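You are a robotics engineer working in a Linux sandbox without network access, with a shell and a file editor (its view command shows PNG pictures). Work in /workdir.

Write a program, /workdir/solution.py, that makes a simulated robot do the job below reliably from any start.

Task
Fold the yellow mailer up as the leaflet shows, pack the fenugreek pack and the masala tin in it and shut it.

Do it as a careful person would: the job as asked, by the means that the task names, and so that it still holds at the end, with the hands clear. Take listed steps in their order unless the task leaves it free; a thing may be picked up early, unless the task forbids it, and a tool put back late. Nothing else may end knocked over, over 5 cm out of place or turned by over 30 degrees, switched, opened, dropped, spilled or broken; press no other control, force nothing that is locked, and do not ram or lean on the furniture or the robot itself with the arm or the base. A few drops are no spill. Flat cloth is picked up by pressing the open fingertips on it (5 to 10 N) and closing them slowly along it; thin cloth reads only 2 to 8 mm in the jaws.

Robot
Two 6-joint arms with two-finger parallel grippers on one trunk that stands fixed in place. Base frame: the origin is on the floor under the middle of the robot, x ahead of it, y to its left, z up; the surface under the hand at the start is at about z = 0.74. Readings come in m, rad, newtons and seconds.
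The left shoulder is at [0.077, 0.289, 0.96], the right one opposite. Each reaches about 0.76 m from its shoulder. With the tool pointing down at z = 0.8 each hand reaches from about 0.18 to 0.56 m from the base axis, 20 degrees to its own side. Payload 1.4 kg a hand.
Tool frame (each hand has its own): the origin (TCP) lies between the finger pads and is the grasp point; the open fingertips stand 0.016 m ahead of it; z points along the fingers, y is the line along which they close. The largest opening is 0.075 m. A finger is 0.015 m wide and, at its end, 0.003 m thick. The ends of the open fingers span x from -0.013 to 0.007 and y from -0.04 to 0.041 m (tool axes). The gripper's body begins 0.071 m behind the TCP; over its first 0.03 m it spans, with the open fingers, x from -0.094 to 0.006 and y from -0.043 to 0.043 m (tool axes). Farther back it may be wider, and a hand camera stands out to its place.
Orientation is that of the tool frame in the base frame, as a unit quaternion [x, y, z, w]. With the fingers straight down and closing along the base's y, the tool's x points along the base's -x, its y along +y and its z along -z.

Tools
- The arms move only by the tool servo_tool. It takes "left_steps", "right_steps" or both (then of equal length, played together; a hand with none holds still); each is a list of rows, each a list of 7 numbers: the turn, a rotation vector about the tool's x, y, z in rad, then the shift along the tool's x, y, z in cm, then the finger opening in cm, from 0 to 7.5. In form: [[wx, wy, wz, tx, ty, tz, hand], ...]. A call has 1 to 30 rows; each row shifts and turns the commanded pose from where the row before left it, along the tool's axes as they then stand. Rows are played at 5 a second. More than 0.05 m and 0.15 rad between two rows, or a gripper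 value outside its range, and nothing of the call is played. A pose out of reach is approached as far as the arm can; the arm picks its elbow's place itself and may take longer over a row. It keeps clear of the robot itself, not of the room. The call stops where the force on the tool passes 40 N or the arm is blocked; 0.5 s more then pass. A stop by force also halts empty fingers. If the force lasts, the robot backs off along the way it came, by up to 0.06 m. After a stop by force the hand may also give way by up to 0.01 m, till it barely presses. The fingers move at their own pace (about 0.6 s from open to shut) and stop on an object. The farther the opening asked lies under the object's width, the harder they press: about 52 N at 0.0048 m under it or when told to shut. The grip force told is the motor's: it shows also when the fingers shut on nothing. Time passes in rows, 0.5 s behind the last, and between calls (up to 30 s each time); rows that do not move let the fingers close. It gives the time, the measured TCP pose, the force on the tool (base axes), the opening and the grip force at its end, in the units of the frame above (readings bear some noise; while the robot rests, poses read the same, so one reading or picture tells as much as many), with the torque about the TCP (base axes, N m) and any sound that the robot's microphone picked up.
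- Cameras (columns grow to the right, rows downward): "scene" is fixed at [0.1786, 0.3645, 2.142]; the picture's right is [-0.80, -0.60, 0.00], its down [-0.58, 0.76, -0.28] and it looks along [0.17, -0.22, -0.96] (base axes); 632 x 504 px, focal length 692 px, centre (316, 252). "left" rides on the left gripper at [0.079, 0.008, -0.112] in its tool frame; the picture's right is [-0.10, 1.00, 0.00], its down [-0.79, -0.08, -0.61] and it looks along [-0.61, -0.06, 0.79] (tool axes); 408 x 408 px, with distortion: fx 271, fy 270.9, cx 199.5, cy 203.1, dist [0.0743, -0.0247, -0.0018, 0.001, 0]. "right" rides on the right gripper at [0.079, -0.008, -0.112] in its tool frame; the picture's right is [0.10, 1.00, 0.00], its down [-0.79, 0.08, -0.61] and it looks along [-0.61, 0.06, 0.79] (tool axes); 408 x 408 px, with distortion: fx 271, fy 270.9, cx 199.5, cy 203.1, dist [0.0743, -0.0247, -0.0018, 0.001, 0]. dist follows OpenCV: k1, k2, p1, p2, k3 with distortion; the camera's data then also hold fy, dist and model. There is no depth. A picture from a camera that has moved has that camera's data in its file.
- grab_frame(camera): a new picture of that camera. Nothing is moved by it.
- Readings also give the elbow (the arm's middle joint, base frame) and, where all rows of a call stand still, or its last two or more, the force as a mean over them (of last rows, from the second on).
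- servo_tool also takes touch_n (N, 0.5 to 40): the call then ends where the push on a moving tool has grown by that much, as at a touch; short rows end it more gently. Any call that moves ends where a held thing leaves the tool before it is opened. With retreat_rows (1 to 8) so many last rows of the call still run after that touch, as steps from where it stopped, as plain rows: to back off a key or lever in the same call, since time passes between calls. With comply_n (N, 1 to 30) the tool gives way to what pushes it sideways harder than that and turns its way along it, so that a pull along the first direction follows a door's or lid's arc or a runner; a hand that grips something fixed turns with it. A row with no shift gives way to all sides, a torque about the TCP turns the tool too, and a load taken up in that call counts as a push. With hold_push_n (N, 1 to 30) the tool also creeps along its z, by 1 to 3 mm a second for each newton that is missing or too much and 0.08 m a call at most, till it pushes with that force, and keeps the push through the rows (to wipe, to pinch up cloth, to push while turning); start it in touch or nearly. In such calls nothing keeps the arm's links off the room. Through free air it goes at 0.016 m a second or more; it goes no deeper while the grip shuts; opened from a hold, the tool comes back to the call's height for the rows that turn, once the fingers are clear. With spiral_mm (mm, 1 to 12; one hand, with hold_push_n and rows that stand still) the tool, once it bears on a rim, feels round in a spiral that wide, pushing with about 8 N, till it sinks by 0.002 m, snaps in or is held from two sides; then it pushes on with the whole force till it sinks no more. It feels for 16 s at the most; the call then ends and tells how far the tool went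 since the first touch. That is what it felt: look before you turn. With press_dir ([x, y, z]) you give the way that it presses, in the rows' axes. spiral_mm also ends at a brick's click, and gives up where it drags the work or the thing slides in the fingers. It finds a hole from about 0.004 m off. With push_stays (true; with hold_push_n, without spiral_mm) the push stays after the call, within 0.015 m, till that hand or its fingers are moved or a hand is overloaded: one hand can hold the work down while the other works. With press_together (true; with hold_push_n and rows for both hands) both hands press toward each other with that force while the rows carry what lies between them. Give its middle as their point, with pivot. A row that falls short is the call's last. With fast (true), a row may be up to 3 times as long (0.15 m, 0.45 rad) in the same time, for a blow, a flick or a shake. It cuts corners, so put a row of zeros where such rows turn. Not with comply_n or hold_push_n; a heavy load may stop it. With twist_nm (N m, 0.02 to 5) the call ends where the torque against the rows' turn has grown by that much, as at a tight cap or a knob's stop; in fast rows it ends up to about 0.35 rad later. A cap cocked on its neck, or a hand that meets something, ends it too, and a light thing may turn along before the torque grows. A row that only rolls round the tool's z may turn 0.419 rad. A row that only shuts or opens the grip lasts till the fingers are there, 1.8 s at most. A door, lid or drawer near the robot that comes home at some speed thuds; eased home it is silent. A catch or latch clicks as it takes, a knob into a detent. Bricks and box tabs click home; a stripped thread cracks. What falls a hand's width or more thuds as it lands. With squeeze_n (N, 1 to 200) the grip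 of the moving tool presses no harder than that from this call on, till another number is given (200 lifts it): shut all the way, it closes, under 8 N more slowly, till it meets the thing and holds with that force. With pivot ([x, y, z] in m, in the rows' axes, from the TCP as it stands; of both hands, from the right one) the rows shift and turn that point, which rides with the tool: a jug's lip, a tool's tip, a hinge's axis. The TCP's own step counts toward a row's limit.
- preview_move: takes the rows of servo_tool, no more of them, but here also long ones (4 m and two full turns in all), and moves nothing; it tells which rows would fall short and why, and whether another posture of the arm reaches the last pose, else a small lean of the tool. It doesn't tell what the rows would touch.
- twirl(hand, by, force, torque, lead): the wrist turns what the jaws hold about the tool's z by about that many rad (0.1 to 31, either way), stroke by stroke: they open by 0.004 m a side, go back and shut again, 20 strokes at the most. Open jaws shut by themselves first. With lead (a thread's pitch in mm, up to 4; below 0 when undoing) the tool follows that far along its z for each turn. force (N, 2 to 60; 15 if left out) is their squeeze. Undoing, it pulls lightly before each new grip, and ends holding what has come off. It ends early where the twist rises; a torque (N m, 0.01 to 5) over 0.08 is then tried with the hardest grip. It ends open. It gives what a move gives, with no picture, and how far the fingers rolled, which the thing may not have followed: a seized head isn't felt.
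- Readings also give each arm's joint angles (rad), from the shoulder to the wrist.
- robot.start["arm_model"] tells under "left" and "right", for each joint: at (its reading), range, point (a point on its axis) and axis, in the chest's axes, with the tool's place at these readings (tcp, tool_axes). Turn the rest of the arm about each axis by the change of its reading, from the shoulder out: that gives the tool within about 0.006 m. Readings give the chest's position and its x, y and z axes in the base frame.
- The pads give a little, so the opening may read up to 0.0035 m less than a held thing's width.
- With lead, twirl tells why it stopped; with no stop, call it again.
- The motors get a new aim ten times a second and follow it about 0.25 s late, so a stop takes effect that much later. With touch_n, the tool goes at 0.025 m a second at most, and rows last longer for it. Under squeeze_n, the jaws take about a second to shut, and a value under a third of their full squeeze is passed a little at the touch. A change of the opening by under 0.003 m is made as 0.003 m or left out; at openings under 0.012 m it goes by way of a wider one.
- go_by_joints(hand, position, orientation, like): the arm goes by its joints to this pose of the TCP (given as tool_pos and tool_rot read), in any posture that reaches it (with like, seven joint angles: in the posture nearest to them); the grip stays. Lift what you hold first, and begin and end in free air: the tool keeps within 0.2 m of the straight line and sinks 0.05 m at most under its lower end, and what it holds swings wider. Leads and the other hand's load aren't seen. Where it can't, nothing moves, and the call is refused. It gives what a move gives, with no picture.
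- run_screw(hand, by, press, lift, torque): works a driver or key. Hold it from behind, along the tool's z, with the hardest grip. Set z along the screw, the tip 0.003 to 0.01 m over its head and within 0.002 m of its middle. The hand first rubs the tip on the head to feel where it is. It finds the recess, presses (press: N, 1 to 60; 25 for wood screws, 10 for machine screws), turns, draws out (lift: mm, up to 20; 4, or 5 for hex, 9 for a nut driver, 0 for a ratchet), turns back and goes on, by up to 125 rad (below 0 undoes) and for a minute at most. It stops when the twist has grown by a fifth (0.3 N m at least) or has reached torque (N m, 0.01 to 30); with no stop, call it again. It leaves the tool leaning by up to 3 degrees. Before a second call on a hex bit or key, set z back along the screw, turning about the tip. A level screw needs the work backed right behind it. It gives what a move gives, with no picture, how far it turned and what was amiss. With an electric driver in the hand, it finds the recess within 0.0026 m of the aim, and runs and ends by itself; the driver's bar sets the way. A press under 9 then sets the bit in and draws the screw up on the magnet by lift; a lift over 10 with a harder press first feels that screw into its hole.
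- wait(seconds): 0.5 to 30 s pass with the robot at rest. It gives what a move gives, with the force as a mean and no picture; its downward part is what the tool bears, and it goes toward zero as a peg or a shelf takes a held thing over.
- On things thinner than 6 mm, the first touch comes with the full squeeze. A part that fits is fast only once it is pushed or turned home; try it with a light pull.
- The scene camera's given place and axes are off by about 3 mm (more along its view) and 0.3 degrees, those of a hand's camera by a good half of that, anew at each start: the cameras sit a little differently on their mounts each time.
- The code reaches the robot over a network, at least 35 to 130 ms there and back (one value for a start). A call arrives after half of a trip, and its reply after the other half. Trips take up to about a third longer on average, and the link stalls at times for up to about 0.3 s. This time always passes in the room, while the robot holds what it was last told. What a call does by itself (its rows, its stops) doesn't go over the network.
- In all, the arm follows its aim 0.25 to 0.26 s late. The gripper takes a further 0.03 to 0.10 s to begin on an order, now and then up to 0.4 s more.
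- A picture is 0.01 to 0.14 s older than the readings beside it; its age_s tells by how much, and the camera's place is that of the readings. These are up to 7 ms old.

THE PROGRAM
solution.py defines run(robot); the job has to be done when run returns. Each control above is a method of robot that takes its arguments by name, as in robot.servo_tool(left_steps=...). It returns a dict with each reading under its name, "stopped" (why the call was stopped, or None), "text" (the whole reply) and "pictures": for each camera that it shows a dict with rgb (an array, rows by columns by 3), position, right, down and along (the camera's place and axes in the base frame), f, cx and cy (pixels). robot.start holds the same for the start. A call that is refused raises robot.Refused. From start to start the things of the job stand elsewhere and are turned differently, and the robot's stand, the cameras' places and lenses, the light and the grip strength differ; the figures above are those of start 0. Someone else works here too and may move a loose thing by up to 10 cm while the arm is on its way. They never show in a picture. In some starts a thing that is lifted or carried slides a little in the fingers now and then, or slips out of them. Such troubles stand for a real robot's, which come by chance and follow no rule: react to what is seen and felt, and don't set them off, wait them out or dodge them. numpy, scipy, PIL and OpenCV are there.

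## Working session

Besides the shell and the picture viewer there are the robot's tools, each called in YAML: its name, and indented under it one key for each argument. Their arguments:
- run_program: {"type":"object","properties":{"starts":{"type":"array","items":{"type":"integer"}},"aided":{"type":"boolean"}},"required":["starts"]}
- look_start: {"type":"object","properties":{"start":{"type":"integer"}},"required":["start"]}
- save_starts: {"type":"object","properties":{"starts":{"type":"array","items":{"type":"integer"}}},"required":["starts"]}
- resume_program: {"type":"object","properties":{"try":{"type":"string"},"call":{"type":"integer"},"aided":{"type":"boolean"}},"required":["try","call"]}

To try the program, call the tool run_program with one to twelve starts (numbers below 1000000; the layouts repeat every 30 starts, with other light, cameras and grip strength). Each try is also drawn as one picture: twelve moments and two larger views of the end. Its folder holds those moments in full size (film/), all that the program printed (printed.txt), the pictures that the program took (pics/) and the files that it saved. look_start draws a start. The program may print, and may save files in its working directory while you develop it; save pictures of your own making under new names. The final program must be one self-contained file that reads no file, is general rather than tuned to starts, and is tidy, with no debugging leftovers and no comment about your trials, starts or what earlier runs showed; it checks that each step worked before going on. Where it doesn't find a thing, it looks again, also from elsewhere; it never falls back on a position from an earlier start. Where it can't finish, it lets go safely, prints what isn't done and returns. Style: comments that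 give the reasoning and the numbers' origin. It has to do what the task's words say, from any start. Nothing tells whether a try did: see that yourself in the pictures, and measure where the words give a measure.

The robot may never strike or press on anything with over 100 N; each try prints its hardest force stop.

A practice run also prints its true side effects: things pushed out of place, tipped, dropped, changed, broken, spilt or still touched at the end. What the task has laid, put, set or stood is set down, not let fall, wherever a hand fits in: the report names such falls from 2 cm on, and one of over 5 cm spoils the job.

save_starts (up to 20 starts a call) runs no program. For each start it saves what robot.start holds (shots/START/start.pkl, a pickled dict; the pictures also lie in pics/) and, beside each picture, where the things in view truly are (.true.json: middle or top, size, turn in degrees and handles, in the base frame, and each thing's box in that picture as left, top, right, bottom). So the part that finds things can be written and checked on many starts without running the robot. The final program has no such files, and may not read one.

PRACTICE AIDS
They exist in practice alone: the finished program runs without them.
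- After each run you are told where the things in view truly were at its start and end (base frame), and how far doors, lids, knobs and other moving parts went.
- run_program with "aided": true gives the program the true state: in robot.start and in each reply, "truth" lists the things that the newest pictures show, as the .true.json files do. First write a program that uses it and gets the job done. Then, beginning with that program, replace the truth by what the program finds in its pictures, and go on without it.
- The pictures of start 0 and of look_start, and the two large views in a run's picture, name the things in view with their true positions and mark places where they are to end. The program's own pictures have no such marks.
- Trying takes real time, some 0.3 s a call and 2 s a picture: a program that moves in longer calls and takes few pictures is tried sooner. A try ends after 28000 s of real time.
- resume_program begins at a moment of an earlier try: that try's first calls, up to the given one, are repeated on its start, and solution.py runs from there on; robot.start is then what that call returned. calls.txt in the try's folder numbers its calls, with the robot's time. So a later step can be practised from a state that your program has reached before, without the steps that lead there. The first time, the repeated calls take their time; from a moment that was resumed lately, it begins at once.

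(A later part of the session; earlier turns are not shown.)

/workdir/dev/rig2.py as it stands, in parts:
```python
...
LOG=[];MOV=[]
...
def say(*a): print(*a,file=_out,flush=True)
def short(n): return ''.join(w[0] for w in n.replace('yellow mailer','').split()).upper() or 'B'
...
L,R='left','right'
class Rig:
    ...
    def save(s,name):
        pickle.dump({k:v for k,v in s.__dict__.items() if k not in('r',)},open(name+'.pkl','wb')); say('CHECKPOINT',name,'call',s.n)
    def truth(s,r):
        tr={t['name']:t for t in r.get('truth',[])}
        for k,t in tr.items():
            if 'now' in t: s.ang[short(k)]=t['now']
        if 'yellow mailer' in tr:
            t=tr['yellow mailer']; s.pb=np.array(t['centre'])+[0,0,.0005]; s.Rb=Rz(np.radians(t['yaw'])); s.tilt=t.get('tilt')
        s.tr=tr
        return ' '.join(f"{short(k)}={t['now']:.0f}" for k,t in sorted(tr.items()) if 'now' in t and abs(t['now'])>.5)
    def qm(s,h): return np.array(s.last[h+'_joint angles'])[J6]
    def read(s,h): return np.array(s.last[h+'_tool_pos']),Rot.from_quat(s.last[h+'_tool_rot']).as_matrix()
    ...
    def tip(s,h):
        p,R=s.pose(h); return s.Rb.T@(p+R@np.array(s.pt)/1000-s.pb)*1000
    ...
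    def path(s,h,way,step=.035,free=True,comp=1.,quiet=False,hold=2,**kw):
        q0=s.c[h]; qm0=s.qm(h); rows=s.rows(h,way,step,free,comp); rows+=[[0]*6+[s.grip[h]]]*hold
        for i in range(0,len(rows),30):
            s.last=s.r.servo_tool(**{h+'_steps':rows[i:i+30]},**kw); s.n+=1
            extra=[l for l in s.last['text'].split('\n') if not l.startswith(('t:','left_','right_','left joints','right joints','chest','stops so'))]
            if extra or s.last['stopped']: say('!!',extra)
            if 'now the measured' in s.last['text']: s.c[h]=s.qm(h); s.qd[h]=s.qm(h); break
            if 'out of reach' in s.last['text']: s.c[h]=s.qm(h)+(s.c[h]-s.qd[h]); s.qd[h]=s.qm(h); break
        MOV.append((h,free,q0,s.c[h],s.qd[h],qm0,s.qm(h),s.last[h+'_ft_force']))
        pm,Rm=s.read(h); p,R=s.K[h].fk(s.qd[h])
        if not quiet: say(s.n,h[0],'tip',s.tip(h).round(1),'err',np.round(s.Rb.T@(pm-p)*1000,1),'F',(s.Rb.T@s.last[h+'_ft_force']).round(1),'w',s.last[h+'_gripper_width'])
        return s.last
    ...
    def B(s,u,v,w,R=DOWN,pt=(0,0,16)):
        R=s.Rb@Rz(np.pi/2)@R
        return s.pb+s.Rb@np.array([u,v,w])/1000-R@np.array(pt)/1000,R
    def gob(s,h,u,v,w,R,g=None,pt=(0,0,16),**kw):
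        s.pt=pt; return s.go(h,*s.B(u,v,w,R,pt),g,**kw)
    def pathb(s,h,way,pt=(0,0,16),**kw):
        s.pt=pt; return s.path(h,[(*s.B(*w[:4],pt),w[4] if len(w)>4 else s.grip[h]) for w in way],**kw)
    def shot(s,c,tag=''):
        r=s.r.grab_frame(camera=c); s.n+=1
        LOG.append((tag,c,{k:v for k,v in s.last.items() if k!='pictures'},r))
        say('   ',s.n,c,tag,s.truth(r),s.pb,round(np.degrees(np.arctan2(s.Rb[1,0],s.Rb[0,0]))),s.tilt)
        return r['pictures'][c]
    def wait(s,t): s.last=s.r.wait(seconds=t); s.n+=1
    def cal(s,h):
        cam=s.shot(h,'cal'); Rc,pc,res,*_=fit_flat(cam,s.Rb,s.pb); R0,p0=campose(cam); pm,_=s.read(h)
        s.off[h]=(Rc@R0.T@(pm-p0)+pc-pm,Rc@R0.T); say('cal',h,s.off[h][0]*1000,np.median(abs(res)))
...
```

run_program:
  starts: [19]
  aided: true

```text
start 19: the program ran to its end; ended at 36 s after 33 calls; force stops 0; side effects: spice mailer is still touched; picture: runs/008_start19/film.png
truly, at the start (base frame, m): yellow mailer middle [0.354, 0.083, 0.741], turned -92.0 degrees; fenugreek pack middle [0.507, -0.314, 0.758], turned -88.0 degrees; yellow mailer inside top [0.358, 0.083, 0.743], turned -92.0 degrees; masala tin middle [0.413, -0.318, 0.758], turned -88.0 degrees; yellow mailer front wall middle [0.261, 0.086, 0.741], turned to 0.0 degrees (shut 90.0, open 0.0); yellow mailer right front ear middle [0.258, -0.042, 0.741], turned to -0.0 degrees (shut 90.0, open 0.0); yellow mailer right outer wall middle [0.35, -0.052, 0.741], turned to 0.0 degrees (shut 90.0, open 0.0); yellow mailer left front ear middle [0.266, 0.213, 0.741], turned to -0.0 degrees (shut 90.0, open 0.0); yellow mailer right inner wall middle [0.348, -0.121, 0.741], turned to 0.0 degrees (shut 90.0, open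 0.0); yellow mailer right wall top middle [0.349, -0.087, 0.741], turned to 0.0 degrees (shut 90.0, open 0.0); yellow mailer left outer wall middle [0.358, 0.218, 0.741], turned to 0.0 degrees (shut 90.0, open 0.0); yellow mailer back wall middle [0.447, 0.08, 0.741], turned to -0.0 degrees (shut 90.0, open 0.0); bamboo board middle [0.46, -0.316, 0.744], turned -88.0 degrees; yellow mailer right back ear middle [0.442, -0.047, 0.741], turned to 0.0 degrees (shut 90.0, open 0.0); yellow mailer left wall top middle [0.359, 0.253, 0.741], turned to 0.0 degrees (shut 90.0, open 0.0); yellow mailer left back ear middle [0.45, 0.208, 0.741], turned to 0.0 degrees (shut 90.0, open 0.0)
truly, at the end (base frame, m): yellow mailer middle [0.354, 0.083, 0.741], turned -92.0 degrees; fenugreek pack middle [0.507, -0.314, 0.758], turned -88.0 degrees; yellow mailer inside top [0.358, 0.082, 0.743], turned -92.0 degrees; masala tin middle [0.413, -0.318, 0.758], turned -88.0 degrees; yellow mailer left outer wall middle [0.358, 0.218, 0.742], turned to 0.0 degrees (shut 90.0, open 0.0); yellow mailer right outer wall middle [0.35, -0.052, 0.742], turned to 0.5 degrees (shut 90.0, open 0.0); yellow mailer left wall top middle [0.359, 0.252, 0.742], turned to -0.0 degrees (shut 90.0, open 0.0); yellow mailer left back ear middle [0.45, 0.207, 0.742], turned to 0.0 degrees (shut 90.0, open 0.0); yellow mailer left front ear middle [0.266, 0.213, 0.742], turned to 0.0 degrees (shut 90.0, open 0.0); yellow mailer right wall top middle [0.349, -0.087, 0.742], turned to 0.1 degrees (shut 90.0, open 0.0); yellow mailer front wall middle [0.261, 0.085, 0.742], turned to 0.0 degrees (shut 90.0, open 0.0); yellow mailer back wall middle [0.447, 0.08, 0.741], turned to 0.0 degrees (shut 90.0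, open 0.0); yellow mailer right back ear middle [0.442, -0.048, 0.742], turned to 0.0 degrees (shut 90.0, open 0.0); yellow mailer right front ear middle [0.258, -0.042, 0.742], turned to -0.0 degrees (shut 90.0, open 0.0); yellow mailer left inner wall middle [0.36, 0.287, 0.742], turned to -0.0 degrees (shut 90.0, open 0.0); yellow mailer right inner wall middle [0.348, -0.121, 0.743], turned to 0.3 degrees (shut 90.0, open 0.0)
truly, parts that move: yellow mailer front wall turns from 90 (shut) to 0 (open) degrees: 0 at the start, 0 to 0 on the way, 0 at the end; yellow mailer right front ear turns from 90 (shut) to 0 (open) degrees: -0 at the start, -0 to -0 on the way, -0 at the end; yellow mailer right outer wall turns from 90 (shut) to 0 (open) degrees: 0 at the start, 0 to 10.9 on the way, 0.5 at the end; yellow mailer left front ear turns from 90 (shut) to 0 (open) degrees: -0 at the start, -0 to -0 on the way, 0 at the end; yellow mailer right inner wall turns from 90 (shut) to 0 (open) degrees: 0 at the start, 0 to 8.2 on the way, 0.3 at the end; yellow mailer right wall top turns from 90 (shut) to 0 (open) degrees: 0 at the start, 0 to 9 on the way, 0.1 at the end; yellow mailer left outer wall turns from 90 (shut) to 0 (open) degrees: 0 at the start, 0 to 0 on the way, 0 at the end; yellow mailer back wall turns from 90 (shut) to 0 (open) degrees: -0 at the start, -0 to -0 on the way, 0 at the end
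```

```bash
cd /workdir; cat $(ls -d runs/* | tail -1)/out.txt
```

```text
1 l tip [-41.6   0.5 119.3] err [-1.5  0.6 -0.7] F [-1.2 -3.5 -0.8] w 0.0
    2 left cal  [0.354 0.083 0.741] -92 0
cal left [-0.862 -0.559 -4.855] 0.4627332276805096
3 l tip [-72.   -0.9  37.6] err [-2.  -0.8 -2.4] F [-0.2  0.6  1.8] w 0.0
4 l tip [-69.8  -1.4   0.9] err [ 0.2 -1.3  0.9] F [-0.5 -0.8  1.4] w 0.0
5 l tip [-69.3  -1.5  -5.5] err [ 0.4 -1.4 19.4] F [-5.7 -1.5 16.3] w 0.0
6 r tip [199.9  -2.8 119.1] err [-0.2 -2.7 -0.9] F [ 2.7 -3.6 -0.2] w 0.0
    7 right cal  [0.354 0.083 0.741] -92 0
cal right [-2.642  2.102  2.668] 0.406874614498222
CHECKPOINT a call 7
tilt 0.1 7.5
8 r tip [242.1  -3.7  11.3] err [ 2.  -3.4 -1. ] F [-1.   0.1  1. ] w 0.0747
9 r tip [239.8  -3.   11.6] err [-0.3 -3.  -0.4] F [ 1.8 -2.5  0.8] w 0.0747
10 r tip [240.8  -0.9   0.5] err [ 0.8 -0.9  4.4] F [-1.8 -0.3  7.3] w 0.0747
    11 right   [0.354 0.083 0.741] -92 0
12 r tip [238.3  -1.9   0.6] err [ 9.6 -1.6  3.3] F [ 4.4 -1.7  4.4] w 0.0749
13 r tip [232.5  -2.9   1.8] err [ 5.9 -2.8 -3.3] F [ 2.4 -0.3 -1.7] w 0.0749
    14 right   [0.354 0.083 0.741] -92 0
15 r tip [232.2  -3.1   7.7] err [ 7.5 -2.9 -5.6] F [ 1.8  0.1 -2.3] w 0.0749
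    16 right  ROW=2 RWT=1 [0.354 0.083 0.741] -92 0
17 r tip [230.6  -2.9  20. ] err [ 9.8 -2.6 -6.4] F [ 2.5  0.3 -2.3] w 0.0749
    18 right  RIW=2 ROW=5 RWT=3 [0.354 0.083 0.741] -92 0
CHECKPOINT b call 18
19 r tip [228.9  -2.8  29.9] err [13.  -2.4 -6.7] F [ 2.   0.9 -2.4] w 0.0749
    20 right  RIW=4 ROW=8 RWT=5 [0.354 0.083 0.741] -92 0
21 r tip [223.4  -2.9  45.3] err [17.2 -2.5 -7.1] F [ 3.3  1.3 -2.1] w 0.075
    22 right  RIW=8 ROW=11 RWT=9 [0.354 0.083 0.741] -92 0
23 r tip [197.6  -3.4  55.8] err [ 6.8 -3.1 -5.6] F [ 1.3 -2.4 -0.6] w 0.0747
    24 right   [0.354 0.083 0.741] -92 0
25 r tip [166.3   2.   59.2] err [ 5.8  1.8 -1.7] F [ 3.5 -3.6 -0.7] w 0.0747
    26 right   [0.354 0.083 0.741] -92 0
27 r tip [144.4   2.1  54.8] err [ 4.  2. -1.] F [ 3.2 -2.8  1. ] w 0.0747
    28 right   [0.354 0.083 0.741] -92 0
29 r tip [125.    1.8  50.6] err [ 4.6  1.7 -0.1] F [ 3.  -3.6  0.7] w 0.0747
    30 right   [0.354 0.083 0.741] -92 0
31 r tip [103.8   1.3  45.4] err [ 3.5  1.1 -0.2] F [ 3.9 -4.   0.2] w 0.0747
    32 right   [0.354 0.083 0.741] -92 0
    33 scene   [0.354 0.083 0.741] -92 0
```

```bash
cd /workdir/dev; cat > e2.py <<'E'
def main(robot):
    g=Rig(robot,'/workdir/runs/008_start19/b.pkl')
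    op=7.5; RR=Rx(.1)@DOWN; pt=(0,-op*5,16)
    g.pathb(R,[(215,0,35,RR),(205,0,50,RR)],pt,step=.005,free=False)
    g.gob(R,250,0,45,RR,None,pt); g.shot(R)
    RR=Rx(.35)@DOWN
    g.gob(R,240,0,12,RR,op,pt,fine=1)
    g.gob(R,240,0,-2,RR,None,pt,step=.005); g.shot(R)
    g.gob(R,228,0,-2,RR,None,pt,step=.005,free=False)
    g.gob(R,226,0,4,RR,None,pt,step=.003,free=False); g.shot(R)
    g.gob(R,222,0,14,RR,None,pt,step=.003,free=False); g.shot(R)
    RR=Rx(.8)@DOWN
    g.gob(R,220,0,20,RR,None,pt,step=.003,free=False); g.shot(R)
    for u,w in ((200,25),(180,30),(160,40),(140,45),(120,45),(105,45)):
        g.gob(R,u,0,w,RR,None,pt,step=.005,free=False); g.shot(R)
    g.shot('scene')
    g.save('c')
    g.gob(R,260,0,45,RR,None,pt); g.shot(R)
    g.wait(10); g.shot(R)
    g.save('d')
E
cat rig2.py e2.py > ../solution.py
```

```text
(no output)
```

resume_program:
  try: "runs/008_start19"
  call: 18
  aided: true

```text
start 19: the program ran to its end; ended at 62 s after 31 calls; force stops 0; side effects: spice mailer is still touched; picture: runs/009_start19/film.png
truly, at the start (base frame, m): yellow mailer middle [0.354, 0.083, 0.741], turned -92.0 degrees; fenugreek pack middle [0.507, -0.314, 0.758], turned -88.0 degrees; yellow mailer inside top [0.358, 0.083, 0.743], turned -92.0 degrees; masala tin middle [0.413, -0.318, 0.758], turned -88.0 degrees; yellow mailer front wall middle [0.261, 0.086, 0.741], turned to 0.0 degrees (shut 90.0, open 0.0); yellow mailer right front ear middle [0.258, -0.042, 0.741], turned to -0.0 degrees (shut 90.0, open 0.0); yellow mailer right outer wall middle [0.35, -0.052, 0.741], turned to 0.0 degrees (shut 90.0, open 0.0); yellow mailer left front ear middle [0.266, 0.213, 0.741], turned to -0.0 degrees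 (shut 90.0, open 0.0); yellow mailer right inner wall middle [0.348, -0.121, 0.741], turned to 0.0 degrees (shut 90.0, open 0.0); yellow mailer right wall top middle [0.349, -0.087, 0.741], turned to 0.0 degrees (shut 90.0, open 0.0); yellow mailer left outer wall middle [0.358, 0.218, 0.741], turned to 0.0 degrees (shut 90.0, open 0.0); yellow mailer back wall middle [0.447, 0.08, 0.741], turned to -0.0 degrees (shut 90.0, open 0.0); bamboo board middle [0.46, -0.316, 0.744], turned -88.0 degrees; yellow mailer right back ear middle [0.442, -0.047, 0.741], turned to 0.0 degrees (shut 90.0, open 0.0); yellow mailer left wall top middle [0.359, 0.253, 0.741], turned to 0.0 degrees (shut 90.0, open 0.0); yellow mailer left back ear middle [0.45, 0.208, 0.741], turned to 0.0 degrees (shut 90.0, open 0.0)
truly, at the end (base frame, m): yellow mailer middle [0.354, 0.082, 0.741], turned -92.0 degrees; fenugreek pack middle [0.507, -0.314, 0.758], turned -88.0 degrees; yellow mailer inside top [0.358, 0.082, 0.743], turned -92.0 degrees; masala tin middle [0.413, -0.318, 0.758], turned -88.0 degrees; yellow mailer left outer wall middle [0.358, 0.217, 0.742], turned to 0.0 degrees (shut 90.0, open 0.0); yellow mailer right inner wall middle [0.348, -0.122, 0.742], turned to -0.1 degrees (shut 90.0, open 0.0); yellow mailer left wall top middle [0.359, 0.252, 0.742], turned to -0.0 degrees (shut 90.0, open 0.0); yellow mailer left back ear middle [0.45, 0.206, 0.742], turned to 0.0 degrees (shut 90.0, open 0.0); yellow mailer left front ear middle [0.266, 0.212, 0.742], turned to 0.0 degrees (shut 90.0, open 0.0); yellow mailer right wall top middle [0.349, -0.088, 0.742], turned to -0.2 degrees (shut 90.0, open 0.0); yellow mailer front wall middle [0.261, 0.085, 0.742],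 turned to 0.0 degrees (shut 90.0, open 0.0); yellow mailer back wall middle [0.447, 0.079, 0.742], turned to 0.0 degrees (shut 90.0, open 0.0); yellow mailer left inner wall middle [0.36, 0.286, 0.742], turned to -0.0 degrees (shut 90.0, open 0.0); yellow mailer right outer wall middle [0.35, -0.053, 0.742], turned to 0.2 degrees (shut 90.0, open 0.0); yellow mailer right front ear middle [0.258, -0.043, 0.742], turned to 0.0 degrees (shut 90.0, open 0.0); yellow mailer right back ear middle [0.442, -0.048, 0.742], turned to 0.0 degrees (shut 90.0, open 0.0)
truly, parts that move: yellow mailer front wall turns from 90 (shut) to 0 (open) degrees: 0 at the start, 0 to 0 on the way, 0 at the end; yellow mailer right front ear turns from 90 (shut) to 0 (open) degrees: -0 at the start, -0 to -0 on the way, 0 at the end; yellow mailer right outer wall turns from 90 (shut) to 0 (open) degrees: 0 at the start, 0 to 11 on the way, 0.2 at the end; yellow mailer left front ear turns from 90 (shut) to 0 (open) degrees: -0 at the start, -0 to -0 on the way, 0 at the end; yellow mailer right inner wall turns from 90 (shut) to 0 (open) degrees: 0 at the start, -0.2 to 8.3 on the way, -0.1 at the end; yellow mailer right wall top turns from 90 (shut) to 0 (open) degrees: 0 at the start, -0.2 to 9 on the way, -0.2 at the end; yellow mailer left outer wall turns from 90 (shut) to 0 (open) degrees: 0 at the start, 0 to 0 on the way, 0 at the end; yellow mailer back wall turns from 90 (shut) to 0 (open) degrees: -0 at the start, -0 to -0 on the way, 0 at the end
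```

```bash
cd /workdir; cat $(ls -d runs/* | tail -1)/out.txt; python3 dev/show.py - 3 4 5 6 8 10 11 12
```

```text
19 r tip [223.3  -2.8  45.6] err [17.1 -2.4 -6.8] F [ 3.1  0.8 -1.9] w 0.075
20 r tip [253.3  -1.1  40.7] err [ 3.3 -0.7 -4.4] F [-1.1  3.9 -1.4] w 0.0747
    21 right   [0.354 0.083 0.741] -92 0
22 r tip [240.7  -1.7  10.4] err [ 0.5 -1.5 -1.8] F [-0.5  0.5  1.5] w 0.0747
23 r tip [241.   -0.4  10.5] err [ 1.  -0.5 -1.5] F [-1.4  2.9  0.3] w 0.0747
24 r tip [240.1  -2.9  -0. ] err [-0.  -2.7  1.9] F [1.6 0.9 7.6] w 0.0747
    25 right   [0.354 0.083 0.741] -92 0
26 r tip [238.8  -2.8   0.2] err [ 9.8 -2.1  1.2] F [ 4.2 -2.9  5.2] w 0.0749
27 r tip [231.9  -0.6   2. ] err [ 5.2 -0.5 -2.8] F [ 1.8 -1.1 -2. ] w 0.0749
    28 right   [0.354 0.083 0.741] -92 0
29 r tip [226.9  -0.5   9.3] err [ 4.2 -0.3 -5.5] F [ 0.4  0.3 -1.9] w 0.0747
    30 right   [0.354 0.082 0.741] -92 0
31 r tip [222.6  -1.5  18.6] err [ 2.2 -1.5 -1.6] F [-1.   0.1  2.5] w 0.0747
    32 right   [0.354 0.082 0.741] -92 0
33 r tip [200.7  -2.2  22.4] err [ 0.6 -1.7 -2.7] F [ 0.6  0.5 -2.6] w 0.0747
    34 right   [0.354 0.082 0.741] -92 0
35 r tip [181.3  -2.7  26.7] err [ 1.1 -2.  -3.4] F [ 1.4 -0.1 -2.6] w 0.0747
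    36 right   [0.354 0.082 0.741] -92 0
37 r tip [160.9  -3.4  36.2] err [ 0.7 -2.7 -3.9] F [ 0.3  0.2 -2.1] w 0.0747
    38 right   [0.354 0.082 0.741] -92 0
39 r tip [141.2  -2.8  41. ] err [ 1.  -2.4 -4.1] F [-0.2 -1.7 -1.2] w 0.0747
    40 right   [0.354 0.082 0.741] -92 0
41 r tip [121.1  -2.7  43.4] err [ 1.1 -2.3 -1.6] F [ 2.2 -2.8  1.5] w 0.0747
    42 right   [0.354 0.082 0.741] -92 0
43 r tip [106.   -1.9  43.8] err [ 1.1 -1.6 -1.2] F [ 1.8 -1.8  0.9] w 0.0747
    44 right   [0.354 0.082 0.741] -92 0
    45 scene   [0.354 0.082 0.741] -92 0
CHECKPOINT c call 45
46 r tip [262.3  -3.3  39.5] err [ 2.1 -2.8 -5.6] F [-0.5 -2.4  0. ] w 0.0747
    47 right   [0.354 0.082 0.741] -92 0
    49 right   [0.354 0.082 0.741] -92 0
CHECKPOINT d call 49
```

View /workdir/v/a.png

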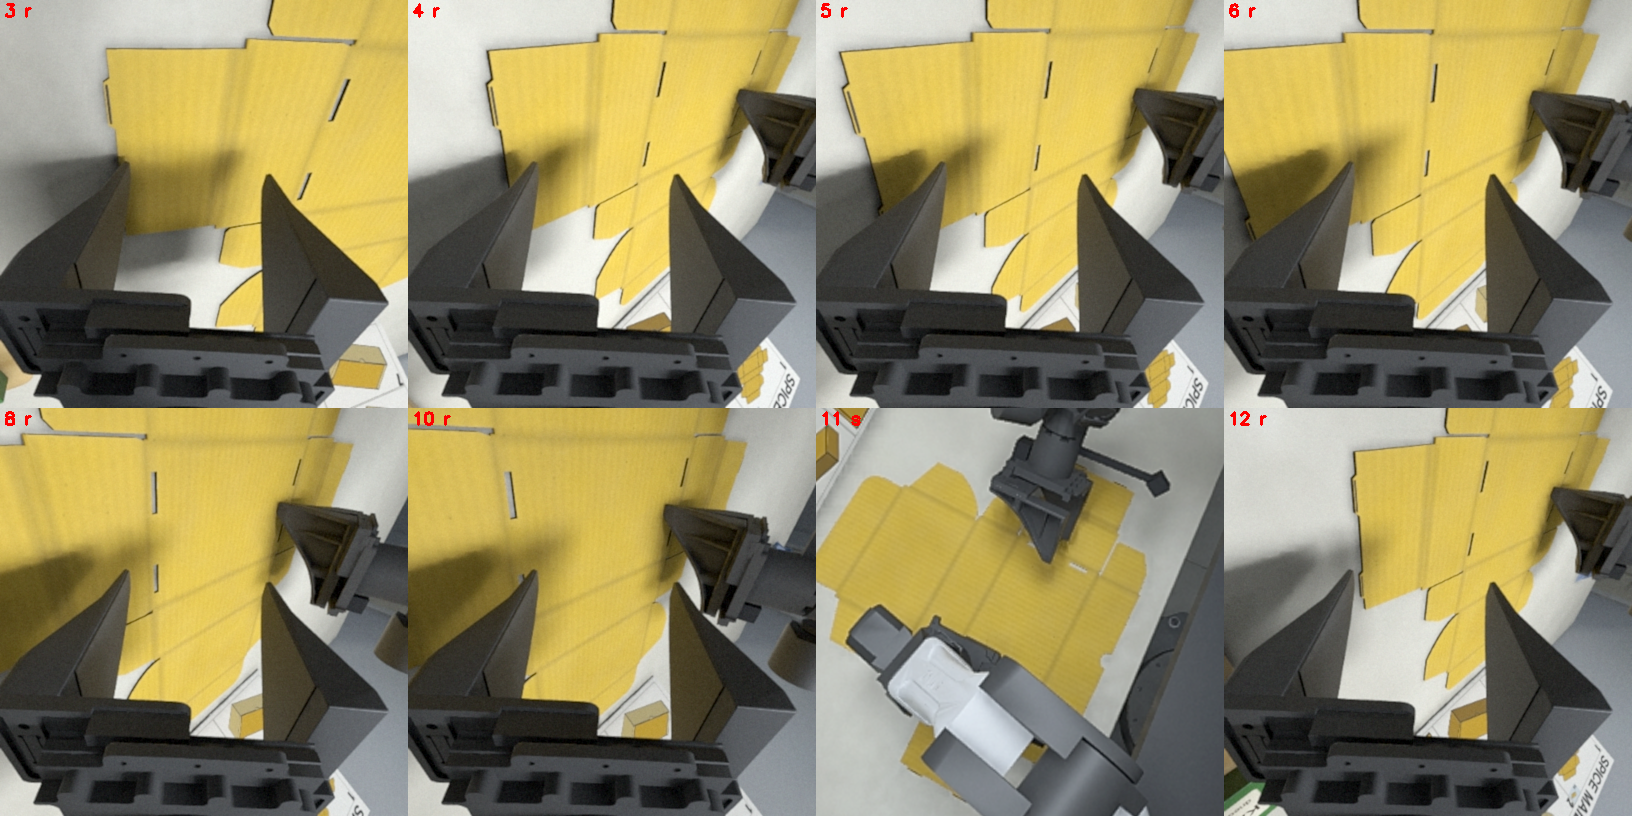

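```bash
cd /workdir/dev; cat > e2.py <<'E'
def main(robot):
    g=Rig(robot,'/workdir/runs/008_start19/a.pkl')
    RR=Rz(np.pi/2)@Ry(-.3)@DOWN; pt=(3,-3,16)
    g.gob(R,150,-130,50,RR,0,pt)
    for k in range(2):
        g.gob(R,70,-129,12,RR,0,pt,fine=1)
        g.gob(R,70,-129,-2,RR,None,pt,step=.005)
        g.gob(R,70,-108,-2,RR,None,pt,step=.005,free=False); g.shot(R)
        for a in ((5,12,20,30,40,50,60),(5,15,30,45,60,75,90,105))[k]:
            t=np.radians(a); r=45
            g.gob(R,70,-61.5-r*np.cos(t),r*np.sin(t)*1.15,Ry(min(t,.4)*(1-k))@RR,None,pt,step=.004,free=False); g.shot(R)
        g.save('c%d'%k)
        g.gob(R,70,-150,60,RR,None,pt); g.shot(R)
    g.wait(10); g.shot(R); g.shot('scene')
    g.save('d')
E
cat rig2.py e2.py > ../solution.py
```

```text
(no output)
```

resume_program:
  try: "runs/008_start19"
  call: 7
  aided: true

```text
start 19: the program ran to its end; ended at 67 s after 48 calls; force stops 0; side effects: spice mailer is still touched; picture: runs/010_start19/film.png
truly, at the start (base frame, m): yellow mailer middle [0.354, 0.083, 0.741], turned -92.0 degrees; fenugreek pack middle [0.507, -0.314, 0.758], turned -88.0 degrees; yellow mailer inside top [0.358, 0.083, 0.743], turned -92.0 degrees; masala tin middle [0.413, -0.318, 0.758], turned -88.0 degrees; yellow mailer front wall middle [0.261, 0.086, 0.741], turned to 0.0 degrees (shut 90.0, open 0.0); yellow mailer right front ear middle [0.258, -0.042, 0.741], turned to -0.0 degrees (shut 90.0, open 0.0); yellow mailer right outer wall middle [0.35, -0.052, 0.741], turned to 0.0 degrees (shut 90.0, open 0.0); yellow mailer left front ear middle [0.266, 0.213, 0.741], turned to -0.0 degrees (shut 90.0, open 0.0); yellow mailer right inner wall middle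 [0.348, -0.121, 0.741], turned to 0.0 degrees (shut 90.0, open 0.0); yellow mailer right wall top middle [0.349, -0.087, 0.741], turned to 0.0 degrees (shut 90.0, open 0.0); yellow mailer left outer wall middle [0.358, 0.218, 0.741], turned to 0.0 degrees (shut 90.0, open 0.0); yellow mailer back wall middle [0.447, 0.08, 0.741], turned to -0.0 degrees (shut 90.0, open 0.0); bamboo board middle [0.46, -0.316, 0.744], turned -88.0 degrees; yellow mailer right back ear middle [0.442, -0.047, 0.741], turned to 0.0 degrees (shut 90.0, open 0.0); yellow mailer left wall top middle [0.359, 0.253, 0.741], turned to 0.0 degrees (shut 90.0, open 0.0); yellow mailer left back ear middle [0.45, 0.208, 0.741], turned to 0.0 degrees (shut 90.0, open 0.0)
truly, at the end (base frame, m): yellow mailer middle [0.36, 0.079, 0.741], turned -89.0 degrees; fenugreek pack middle [0.507, -0.314, 0.758], turned -88.0 degrees; yellow mailer inside top [0.364, 0.079, 0.743], turned -89.0 degrees; masala tin middle [0.413, -0.318, 0.758], turned -88.0 degrees; yellow mailer left outer wall middle [0.357, 0.214, 0.742], turned to 0.0 degrees (shut 90.0, open 0.0); yellow mailer left wall top middle [0.356, 0.249, 0.742], turned to -0.0 degrees (shut 90.0, open 0.0); yellow mailer left back ear middle [0.449, 0.208, 0.742], turned to 0.0 degrees (shut 90.0, open 0.0); yellow mailer left front ear middle [0.265, 0.204, 0.742], turned to 0.0 degrees (shut 90.0, open 0.0); yellow mailer right front ear middle [0.271, -0.05, 0.742], turned to 0.0 degrees (shut 90.0, open 0.0); yellow mailer front wall middle [0.267, 0.077, 0.742], turned to 0.6 degrees (shut 90.0, open 0.0); yellow mailer back wall middle [0.453, 0.081, 0.741], turned to 0.0 degrees (shut 90.0, open 0.0); yellow mailer left inner wall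 middle [0.355, 0.283, 0.742], turned to -0.0 degrees (shut 90.0, open 0.0); yellow mailer right outer wall middle [0.363, -0.056, 0.742], turned to 0.0 degrees (shut 90.0, open 0.0); yellow mailer left lid wing middle [0.543, 0.198, 0.742], turned to 0.0 degrees (shut 90.0, open 0.0); yellow mailer right wall top middle [0.363, -0.091, 0.742], turned to 0.0 degrees (shut 90.0, open 0.0); yellow mailer lid middle [0.544, 0.083, 0.741], turned to -0.0 degrees (shut 90.0, open 0.0)
truly, parts that move: yellow mailer front wall turns from 90 (shut) to 0 (open) degrees: 0 at the start, 0 to 0.6 on the way, 0.6 at the end; yellow mailer right front ear turns from 90 (shut) to 0 (open) degrees: -0 at the start, -0 to -0 on the way, 0 at the end; yellow mailer right outer wall turns from 90 (shut) to 0 (open) degrees: 0 at the start, 0 to 0 on the way, 0 at the end; yellow mailer left front ear turns from 90 (shut) to 0 (open) degrees: -0 at the start, -0 to -0 on the way, 0 at the end; yellow mailer right inner wall turns from 90 (shut) to 0 (open) degrees: 0 at the start, 0 to 0 on the way, 0 at the end; yellow mailer right wall top turns from 90 (shut) to 0 (open) degrees: 0 at the start, 0 to 0 on the way, 0 at the end; yellow mailer left outer wall turns from 90 (shut) to 0 (open) degrees: 0 at the start, 0 to 0 on the way, 0 at the end; yellow mailer back wall turns from 90 (shut) to 0 (open) degrees: -0 at the start, -0 to -0 on the way, 0 at the end
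```

```bash
cd /workdir; cat $(ls -d runs/* | tail -1)/out.txt
```

```text
8 r tip [ 151.6 -131.3   49.8] err [ 1.5 -1.3 -0.2] F [-3.3  1.6 -1.1] w 0.0
9 r tip [  70.8 -131.4   11.6] err [ 0.7 -2.4 -0.4] F [ 3.4 -1.   1.2] w 0.0
10 r tip [  70.8 -130.3   11.8] err [ 0.8 -1.3 -0.2] F [ 2.9 -2.5  1. ] w 0.0
11 r tip [  72.1 -130.6    1.6] err [ 2.  -1.5  3.6] F [ 0.9 -0.5  9.9] w 0.0
12 r tip [  72.  -128.9    1.5] err [  2.  -19.6   3.7] F [ 3.4 -5.7  5.5] w 0.0
    13 right   [0.354 0.083 0.741] -92 0
14 r tip [  75.2 -116.6    3.1] err [ 5.  -9.7 -1.3] F [ 2.7 -4.4  0.5] w 0.0
    15 right   [0.357 0.081 0.741] -90 0
16 r tip [  70.9 -104.3   10.9] err [0.9 1.1 0.2] F [ 2.1 -3.4  2.1] w 0.0
    17 right   [0.358 0.081 0.741] -90 0
18 r tip [  72.6 -103.7   17.7] err [2.5 0.  0. ] F [ 3.3 -3.8  0.6] w 0.0
    19 right   [0.358 0.081 0.741] -90 0
20 r tip [  71.4 -100.6   25.3] err [ 1.3 -0.2 -0.6] F [ 3.3 -3.7  0.4] w 0.0
    21 right   [0.358 0.081 0.741] -90 0
22 r tip [ 70.4 -95.3  33. ] err [ 0.3  0.6 -0.3] F [ 0.4  0.1 -1.5] w 0.0
    23 right   [0.358 0.081 0.741] -90 0
24 r tip [ 71.3 -91.2  38.3] err [ 1.2 -0.8 -1.3] F [ 0.9 -2.3 -0.7] w 0.0
    25 right   [0.358 0.08  0.741] -90 0
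26 r tip [ 72.1 -83.5  44.4] err [ 2.   0.5 -0.4] F [ 2.  -5.2  0.8] w 0.0
    27 right   [0.358 0.08  0.741] -90 0
CHECKPOINT c0 call 27
28 r tip [  71.6 -151.7   59.6] err [ 1.5 -1.6 -0.4] F [-2.3  2.2 -1. ] w 0.0
    29 right   [0.358 0.08  0.741] -90 0
30 r tip [  72.1 -127.9   10. ] err [ 2.   1.2 -2. ] F [ 1.2 -0.7  1.3] w 0.0
31 r tip [  72.5 -128.9    9.9] err [ 2.3  0.2 -2.1] F [-2.   2.2 -1. ] w 0.0
32 r tip [  72.9 -130.5    1.8] err [ 2.7 -1.4  3.8] F [ 2.8 -0.   9.7] w 0.0
33 r tip [  74.  -127.4    1.5] err [  3.9 -18.2   3.7] F [ 3.3 -5.   7. ] w 0.0
    34 right   [0.358 0.08  0.741] -90 0
35 r tip [  73.  -119.2    3.3] err [  2.9 -12.   -1.1] F [ 0.5 -2.  -1.9] w 0.0
    36 right   [0.358 0.08  0.741] -89 0
37 r tip [  73.2 -111.8   11.1] err [ 3.2 -6.3 -2.2] F [-0.  -0.8 -2.8] w 0.0
    38 right  FW=1 [0.36  0.079 0.741] -89 0
39 r tip [  70.2 -105.7   22.9] err [ 0.3 -4.9 -3. ] F [-0.3 -0.5 -2. ] w 0.0
    40 right  FW=1 [0.36  0.079 0.741] -89 0
41 r tip [ 69.1 -98.6  33.4] err [-0.8 -5.  -3.1] F [-0.3 -0.4 -2.7] w 0.0
    42 right  FW=1 [0.36  0.079 0.741] -89 0
43 r tip [ 70.9 -88.3  41.8] err [ 0.9 -4.  -2.9] F [ 0.3 -0.8 -2.4] w 0.0
    44 right  FW=1 [0.36  0.079 0.741] -89 0
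45 r tip [ 70.1 -76.4  48.9] err [ 0.2 -3.1 -1.1] F [ 1.8 -2.9 -0.1] w 0.0
    46 right  FW=1 [0.36  0.079 0.741] -89 0
47 r tip [ 69.7 -62.5  51.8] err [-0.3 -0.9  0. ] F [ 2.5 -2.6  0. ] w 0.0
    48 right  FW=1 [0.36  0.079 0.741] -89 0
49 r tip [ 70.9 -52.3  50. ] err [ 0.9 -2.5  0. ] F [ 2.8 -2.6  0.7] w 0.0
    50 right  FW=1 [0.36  0.079 0.741] -89 0
CHECKPOINT c1 call 50
51 r tip [  70.4 -153.2   58.4] err [ 0.2 -3.1 -1.6] F [-3.   1.1 -1. ] w 0.0
    52 right  FW=1 [0.36  0.079 0.741] -89 0
    54 right  FW=1 [0.36  0.079 0.741] -89 0
    55 scene  FW=1 [0.36  0.079 0.741] -89 0
CHECKPOINT d call 55
```

```bash
cd /workdir/dev; python3 - <<'E'
s=open('rig2.py').read()
s=s.replace("""        if not quiet: say(s.n,h[0],'tip',s.tip(h).round(1),'err',np.round(s.Rb.T@(pm-p)*1000,1),'F',(s.Rb.T@s.last[h+'_ft_force']).round(1),'w',s.last[h+'_gripper_width'])""",
"""        a=s.truth(s.last); f=lambda v:' '.join('%.0f'%x for x in v)
        if not quiet: say(s.n,h[0],'tip %.0f %.0f %.1f'%tuple(s.tip(h)),'e',f(s.Rb.T@(pm-p)*1000),'F',f(s.Rb.T@s.last[h+'_ft_force']),'w%.0f'%(1000*s.last[h+'_gripper_width']),'|',s.where(),a)""")
s=s.replace("say('   ',s.n,c,tag,s.truth(r),s.pb,round(np.degrees(np.arctan2(s.Rb[1,0],s.Rb[0,0]))),s.tilt)","say(s.n,'pic',len(LOG)-1,c,tag,s.truth(r))")
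s=s.replace("    def qm(s,h)","    def where(s): return '%.0f %.0f %.0f %.0f'%(*(s.pb*1000),np.degrees(np.arctan2(s.Rb[1,0],s.Rb[0,0])))+(' t%s'%s.tilt if s.tilt else '')\n    def qm(s,h)")
s=s.replace("""f"{short(k)}={t['now']:.0f}" for k,t in sorted(tr.items()) if 'now' in t and abs(t['now'])>.5)""","""f"{short(k)}={t['now']:.{0 if abs(t['now'])>3 else 1}f}" for k,t in sorted(tr.items()) if 'now' in t and abs(t['now'])>.3)""")
# the box frame used for motion is only updated on request
s=s.replace("t=tr['yellow mailer']; s.pb=np.array(t['centre'])+[0,0,.0005]; s.Rb=Rz(np.radians(t['yaw'])); s.tilt=t.get('tilt')","t=tr['yellow mailer']; s.pb=np.array(t['centre'])+[0,0,.0005]; s.Rb=Rz(np.radians(t['yaw'])); s.tilt=t.get('tilt')\n            if not hasattr(s,'F'): s.fix()")
s=s.replace("    def qm(s,h)","    def fix(s): s.F=(np.r_[s.pb[:2],.7415],s.Rb)\n    def qm(s,h)")
s=s.replace("""        R=s.Rb@Rz(np.pi/2)@R
        return s.pb+s.Rb@np.array([u,v,w])/1000-R@np.array(pt)/1000,R""","""        pb,Rb=s.F; R=Rb@Rz(np.pi/2)@R
        return pb+Rb@np.array([u,v,w])/1000-R@np.array(pt)/1000,R""")
open('rig2.py','w').write(s)
E
cat > e2.py <<'E'
def main(robot):
    g=Rig(robot)
    RL=Rx(0)@Ry(.3)@Rz(-np.pi/2)@Ry(-.35)@DOWN
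    g.gob(L,0,40,100,RL,0); g.cal(L)
    g.gob(L,15,40,2,RL,step=.02); g.gob(L,15,40,-30,RL,step=.01,free=False)
    R0=Rz(np.pi/2)@Ry(-.3)@DOWN; RR=Ry(-.1)@R0; pt=(3,37.5,16)
    g.gob(R,110,-130,80,RR,7.5,pt); g.cal(R); g.shot('scene')
    g.save('a')
    for k in range(2):
        g.fix()
        g.gob(R,30,-129,12,RR,None,pt)
        g.gob(R,30,-129,0,RR,None,pt,step=.005)
        g.gob(R,30,-104,0,RR,None,pt,step=.005,free=False)
        for a in ((3,6,12,20,30,40,50,60),(3,6,15,30,45,60,75,90,105))[k]:
            t=np.radians(a); r=42
            g.gob(R,30,-61.5-r*np.cos(t),r*np.sin(t)*1.2,Ry(min(t*.6,.3)*(1-k))@RR,None,pt,step=.004,free=False)
        g.shot(R)
        g.save('c%d'%k)
        g.gob(R,30,-150,60,RR,None,pt)
    g.wait(10); g.shot(R); g.shot('scene')
    g.save('d')
E
cat rig2.py e2.py > ../solution.py
```

```text
(no output)
```

run_program:
  starts: [19]
  aided: true

```text
start 19: the program ran to its end; ended at 60 s after 37 calls; force stops 0; side effects: spice mailer is still touched; picture: runs/011_start19/film.png
truly, at the start (base frame, m): yellow mailer middle [0.354, 0.083, 0.741], turned -92.0 degrees; fenugreek pack middle [0.507, -0.314, 0.758], turned -88.0 degrees; yellow mailer inside top [0.358, 0.083, 0.743], turned -92.0 degrees; masala tin middle [0.413, -0.318, 0.758], turned -88.0 degrees; yellow mailer front wall middle [0.261, 0.086, 0.741], turned to 0.0 degrees (shut 90.0, open 0.0); yellow mailer right front ear middle [0.258, -0.042, 0.741], turned to -0.0 degrees (shut 90.0, open 0.0); yellow mailer right outer wall middle [0.35, -0.052, 0.741], turned to 0.0 degrees (shut 90.0, open 0.0); yellow mailer left front ear middle [0.266, 0.213, 0.741], turned to -0.0 degrees (shut 90.0, open 0.0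); yellow mailer right inner wall middle [0.348, -0.121, 0.741], turned to 0.0 degrees (shut 90.0, open 0.0); yellow mailer right wall top middle [0.349, -0.087, 0.741], turned to 0.0 degrees (shut 90.0, open 0.0); yellow mailer left outer wall middle [0.358, 0.218, 0.741], turned to 0.0 degrees (shut 90.0, open 0.0); yellow mailer back wall middle [0.447, 0.08, 0.741], turned to -0.0 degrees (shut 90.0, open 0.0); bamboo board middle [0.46, -0.316, 0.744], turned -88.0 degrees; yellow mailer right back ear middle [0.442, -0.047, 0.741], turned to 0.0 degrees (shut 90.0, open 0.0); yellow mailer left wall top middle [0.359, 0.253, 0.741], turned to 0.0 degrees (shut 90.0, open 0.0); yellow mailer left back ear middle [0.45, 0.208, 0.741], turned to 0.0 degrees (shut 90.0, open 0.0)
truly, at the end (base frame, m): yellow mailer middle [0.354, 0.083, 0.741], turned -92.0 degrees; fenugreek pack middle [0.507, -0.314, 0.758], turned -88.0 degrees; yellow mailer inside top [0.358, 0.082, 0.743], turned -92.0 degrees; masala tin middle [0.413, -0.318, 0.758], turned -88.0 degrees; yellow mailer back wall middle [0.447, 0.08, 0.741], turned to -0.0 degrees (shut 90.0, open 0.0); yellow mailer front wall middle [0.261, 0.085, 0.742], turned to 0.1 degrees (shut 90.0, open 0.0); yellow mailer right back ear middle [0.442, -0.047, 0.742], turned to 0.0 degrees (shut 90.0, open 0.0); yellow mailer right front ear middle [0.259, -0.042, 0.742], turned to 0.6 degrees (shut 90.0, open 0.0); yellow mailer lid middle [0.539, 0.077, 0.742], turned to 0.1 degrees (shut 90.0, open 0.0); yellow mailer right outer wall middle [0.35, -0.052, 0.742], turned to 0.2 degrees (shut 90.0, open 0.0); yellow mailer left back ear middle [0.449, 0.207, 0.742], turned to 0.0 degrees (shut 90.0, open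 0.0); yellow mailer left outer wall middle [0.358, 0.217, 0.742], turned to 0.2 degrees (shut 90.0, open 0.0); yellow mailer right wall top middle [0.349, -0.087, 0.742], turned to -0.0 degrees (shut 90.0, open 0.0); yellow mailer right lid wing middle [0.536, -0.038, 0.742], turned to 0.0 degrees (shut 90.0, open 0.0); yellow mailer left front ear middle [0.266, 0.213, 0.742], turned to 0.6 degrees (shut 90.0, open 0.0); yellow mailer left lid wing middle [0.543, 0.193, 0.742], turned to 0.0 degrees (shut 90.0, open 0.0)
truly, parts that move: yellow mailer front wall turns from 90 (shut) to 0 (open) degrees: 0 at the start, 0 to 8.8 on the way, 0.1 at the end; yellow mailer right front ear turns from 90 (shut) to 0 (open) degrees: -0 at the start, -0 to 0.6 on the way, 0.6 at the end; yellow mailer right outer wall turns from 90 (shut) to 0 (open) degrees: 0 at the start, 0 to 1 on the way, 0.2 at the end; yellow mailer left front ear turns from 90 (shut) to 0 (open) degrees: -0 at the start, -0 to 0.6 on the way, 0.6 at the end; yellow mailer right inner wall turns from 90 (shut) to 0 (open) degrees: 0 at the start, 0 to 0 on the way, -0 at the end; yellow mailer right wall top turns from 90 (shut) to 0 (open) degrees: 0 at the start, 0 to 0 on the way, -0 at the end; yellow mailer left outer wall turns from 90 (shut) to 0 (open) degrees: 0 at the start, 0 to 1 on the way, 0.2 at the end; yellow mailer back wall turns from 90 (shut) to 0 (open) degrees: -0 at the start, -0 to 5.4 on the way, -0 at the end
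```

```bash
cd /workdir; cat $(ls -d runs/* | tail -1)/out.txt
```

```text
1 l tip -0 39 100.4 e -0 -1 0 F -1 -4 -1 w0 | 354 83 741 -92 
2 pic 0 left cal 
cal left [-2.974 -0.715 -4.578] 0.2815125722687469
3 l tip 16 41 2.0 e 1 1 -0 F -3 -4 1 w0 | 354 83 741 -92 
4 l tip 18 43 -1.7 e 3 3 28 F -3 -2 13 w0 | 354 83 741 -92 
5 r tip 111 -132 78.8 e 1 -1 -2 F -0 0 2 w75 | 354 83 741 -92 
6 pic 1 right cal 
cal right [-2.159 -2.208  3.343] 0.3216508850948293
7 pic 2 scene  
CHECKPOINT a call 7
8 r tip 32 -132 11.4 e 2 -2 -1 F 4 -1 -0 w75 | 354 83 741 -92 
9 r tip 30 -128 3.5 e -0 1 4 F 0 -1 5 w75 | 354 83 741 -92 
10 r tip 30 -120 3.3 e 0 -15 1 F 3 -5 4 w75 | 354 83 741 -92 
11 r tip 30 -120 4.7 e -0 -16 0 F 2 -6 3 w75 | 354 83 741 -92 FW=1.2
12 r tip 31 -120 6.9 e 0 -16 -0 F 3 -6 1 w75 | 354 83 741 -92 FW=3.0
13 r tip 30 -106 12.2 e -0 -3 1 F 4 -3 -0 w75 | 354 83 741 -92 FW=0.5
14 r tip 31 -100 18.9 e 1 1 2 F 5 -3 -0 w75 | 354 83 741 -92 FW=0.5
15 r tip 30 -99 21.9 e 0 -2 -1 F 3 -3 1 w75 | 354 83 741 -92 FW=0.5
!! ['right hand out of reach, approached as far as the arm can: row 1 (row 1: the arm would meet the other arm; short by 0.008 m and 0.017 rad)']
16 r tip 30 -99 21.9 e -0 -0 -0 F 3 -3 1 w75 | 354 83 741 -92 FW=0.5
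!! ['right hand out of reach, approached as far as the arm can: row 3 (row 3: the arm would meet the other arm; short by 0.004 m and 0.017 rad)']
17 r tip 32 -100 19.0 e -0 -0 -0 F 4 -3 4 w75 | 354 83 741 -92 FW=0.5
!! ['right hand out of reach, approached as far as the arm can: row 1 (row 1: the arm would meet the other arm; short by 0.005 m and 0.0 rad)']
18 r tip 32 -100 19.2 e -0 0 -0 F 3 -3 4 w75 | 354 83 741 -92 FW=0.5
19 pic 3 right  FW=0.5
CHECKPOINT c0 call 19
20 r tip 34 -152 51.2 e 4 -2 -9 F -3 2 0 w75 | 354 83 741 -92 FW=0.5
21 r tip 44 -133 3.4 e 14 -4 -9 F 1 0 7 w75 | 354 83 741 -92 FW=0.5
22 r tip 44 -135 3.0 e 13 -5 2 F 3 0 12 w75 | 354 83 741 -92 FW=0.5
23 r tip 41 -124 3.0 e 10 -19 1 F 4 -6 8 w75 | 354 83 741 -92 FW=0.5
24 r tip 39 -120 3.0 e 8 -15 -1 F 2 -3 -1 w75 | 354 83 742 -92 FW=0.6
25 r tip 39 -120 3.1 e 8 -16 -3 F 1 -4 -0 w75 | 354 83 742 -92 FW=0.6
26 r tip 39 -120 4.3 e 8 -17 -10 F 2 -4 -2 w75 | 354 83 742 -92 FW=1.3
27 r tip 39 -119 9.5 e 8 -20 -17 F -0 -3 -4 w75 | 354 83 742 -92 FW=5
28 r tip 39 -118 14.9 e 8 -26 -22 F -0 -5 -5 w75 | 354 83 743 -92 t2 BW=1.8 FW=6
29 r tip 40 -117 19.6 e 8 -32 -23 F -2 -5 -4 w75 | 354 83 746 -92 t4 BW=4 FW=8 LOW=0.7 ROW=0.7
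30 r tip 40 -117 24.3 e 8 -41 -24 F 2 -9 -2 w75 | 355 83 747 -92 t5 BW=5 FW=9 LOW=1.0 ROW=1.0
!! ['right hand out of reach, approached as far as the arm can: row 1 (row 1: the arm would meet the other arm; short by 0.004 m and 0.0 rad)']
31 r tip 40 -117 24.4 e -0 -0 0 F 2 -8 -2 w75 | 355 83 747 -92 t5 BW=5 FW=9 LOW=1.0 ROW=1.0
!! ['right hand out of reach, approached as far as the arm can: row 1 (row 1: the arm would meet the other arm; short by 0.009 m and 0.035 rad)']
32 r tip 40 -117 24.4 e -0 -0 0 F 1 -8 -2 w75 | 355 83 747 -92 t5 BW=5 FW=9 LOW=1.0 ROW=1.0
33 pic 4 right  BW=5 FW=9 LOW=1.0 ROW=1.0
CHECKPOINT c1 call 33
34 r tip 24 -122 69.1 e -5 26 12 F -2 2 1 w75 | 354 83 741 -92 LFE=0.6 RFE=0.6
36 pic 5 right  LFE=0.6 RFE=0.6
37 pic 6 scene  LFE=0.6 RFE=0.6
CHECKPOINT d call 37
```

```bash
cd /workdir; python3 dev/show.py - 2 4 -s 1.5; cp v/a.png v/b.png; python3 dev/show.py - 4 -c 220,110,340,230 -s 5.1; python3 -c "
import cv2,numpy as np
cv2.imwrite('v/a.png',np.hstack([cv2.imread('v/b.png'),cv2.imread('v/a.png')]))"
```

```text
(no output)
```

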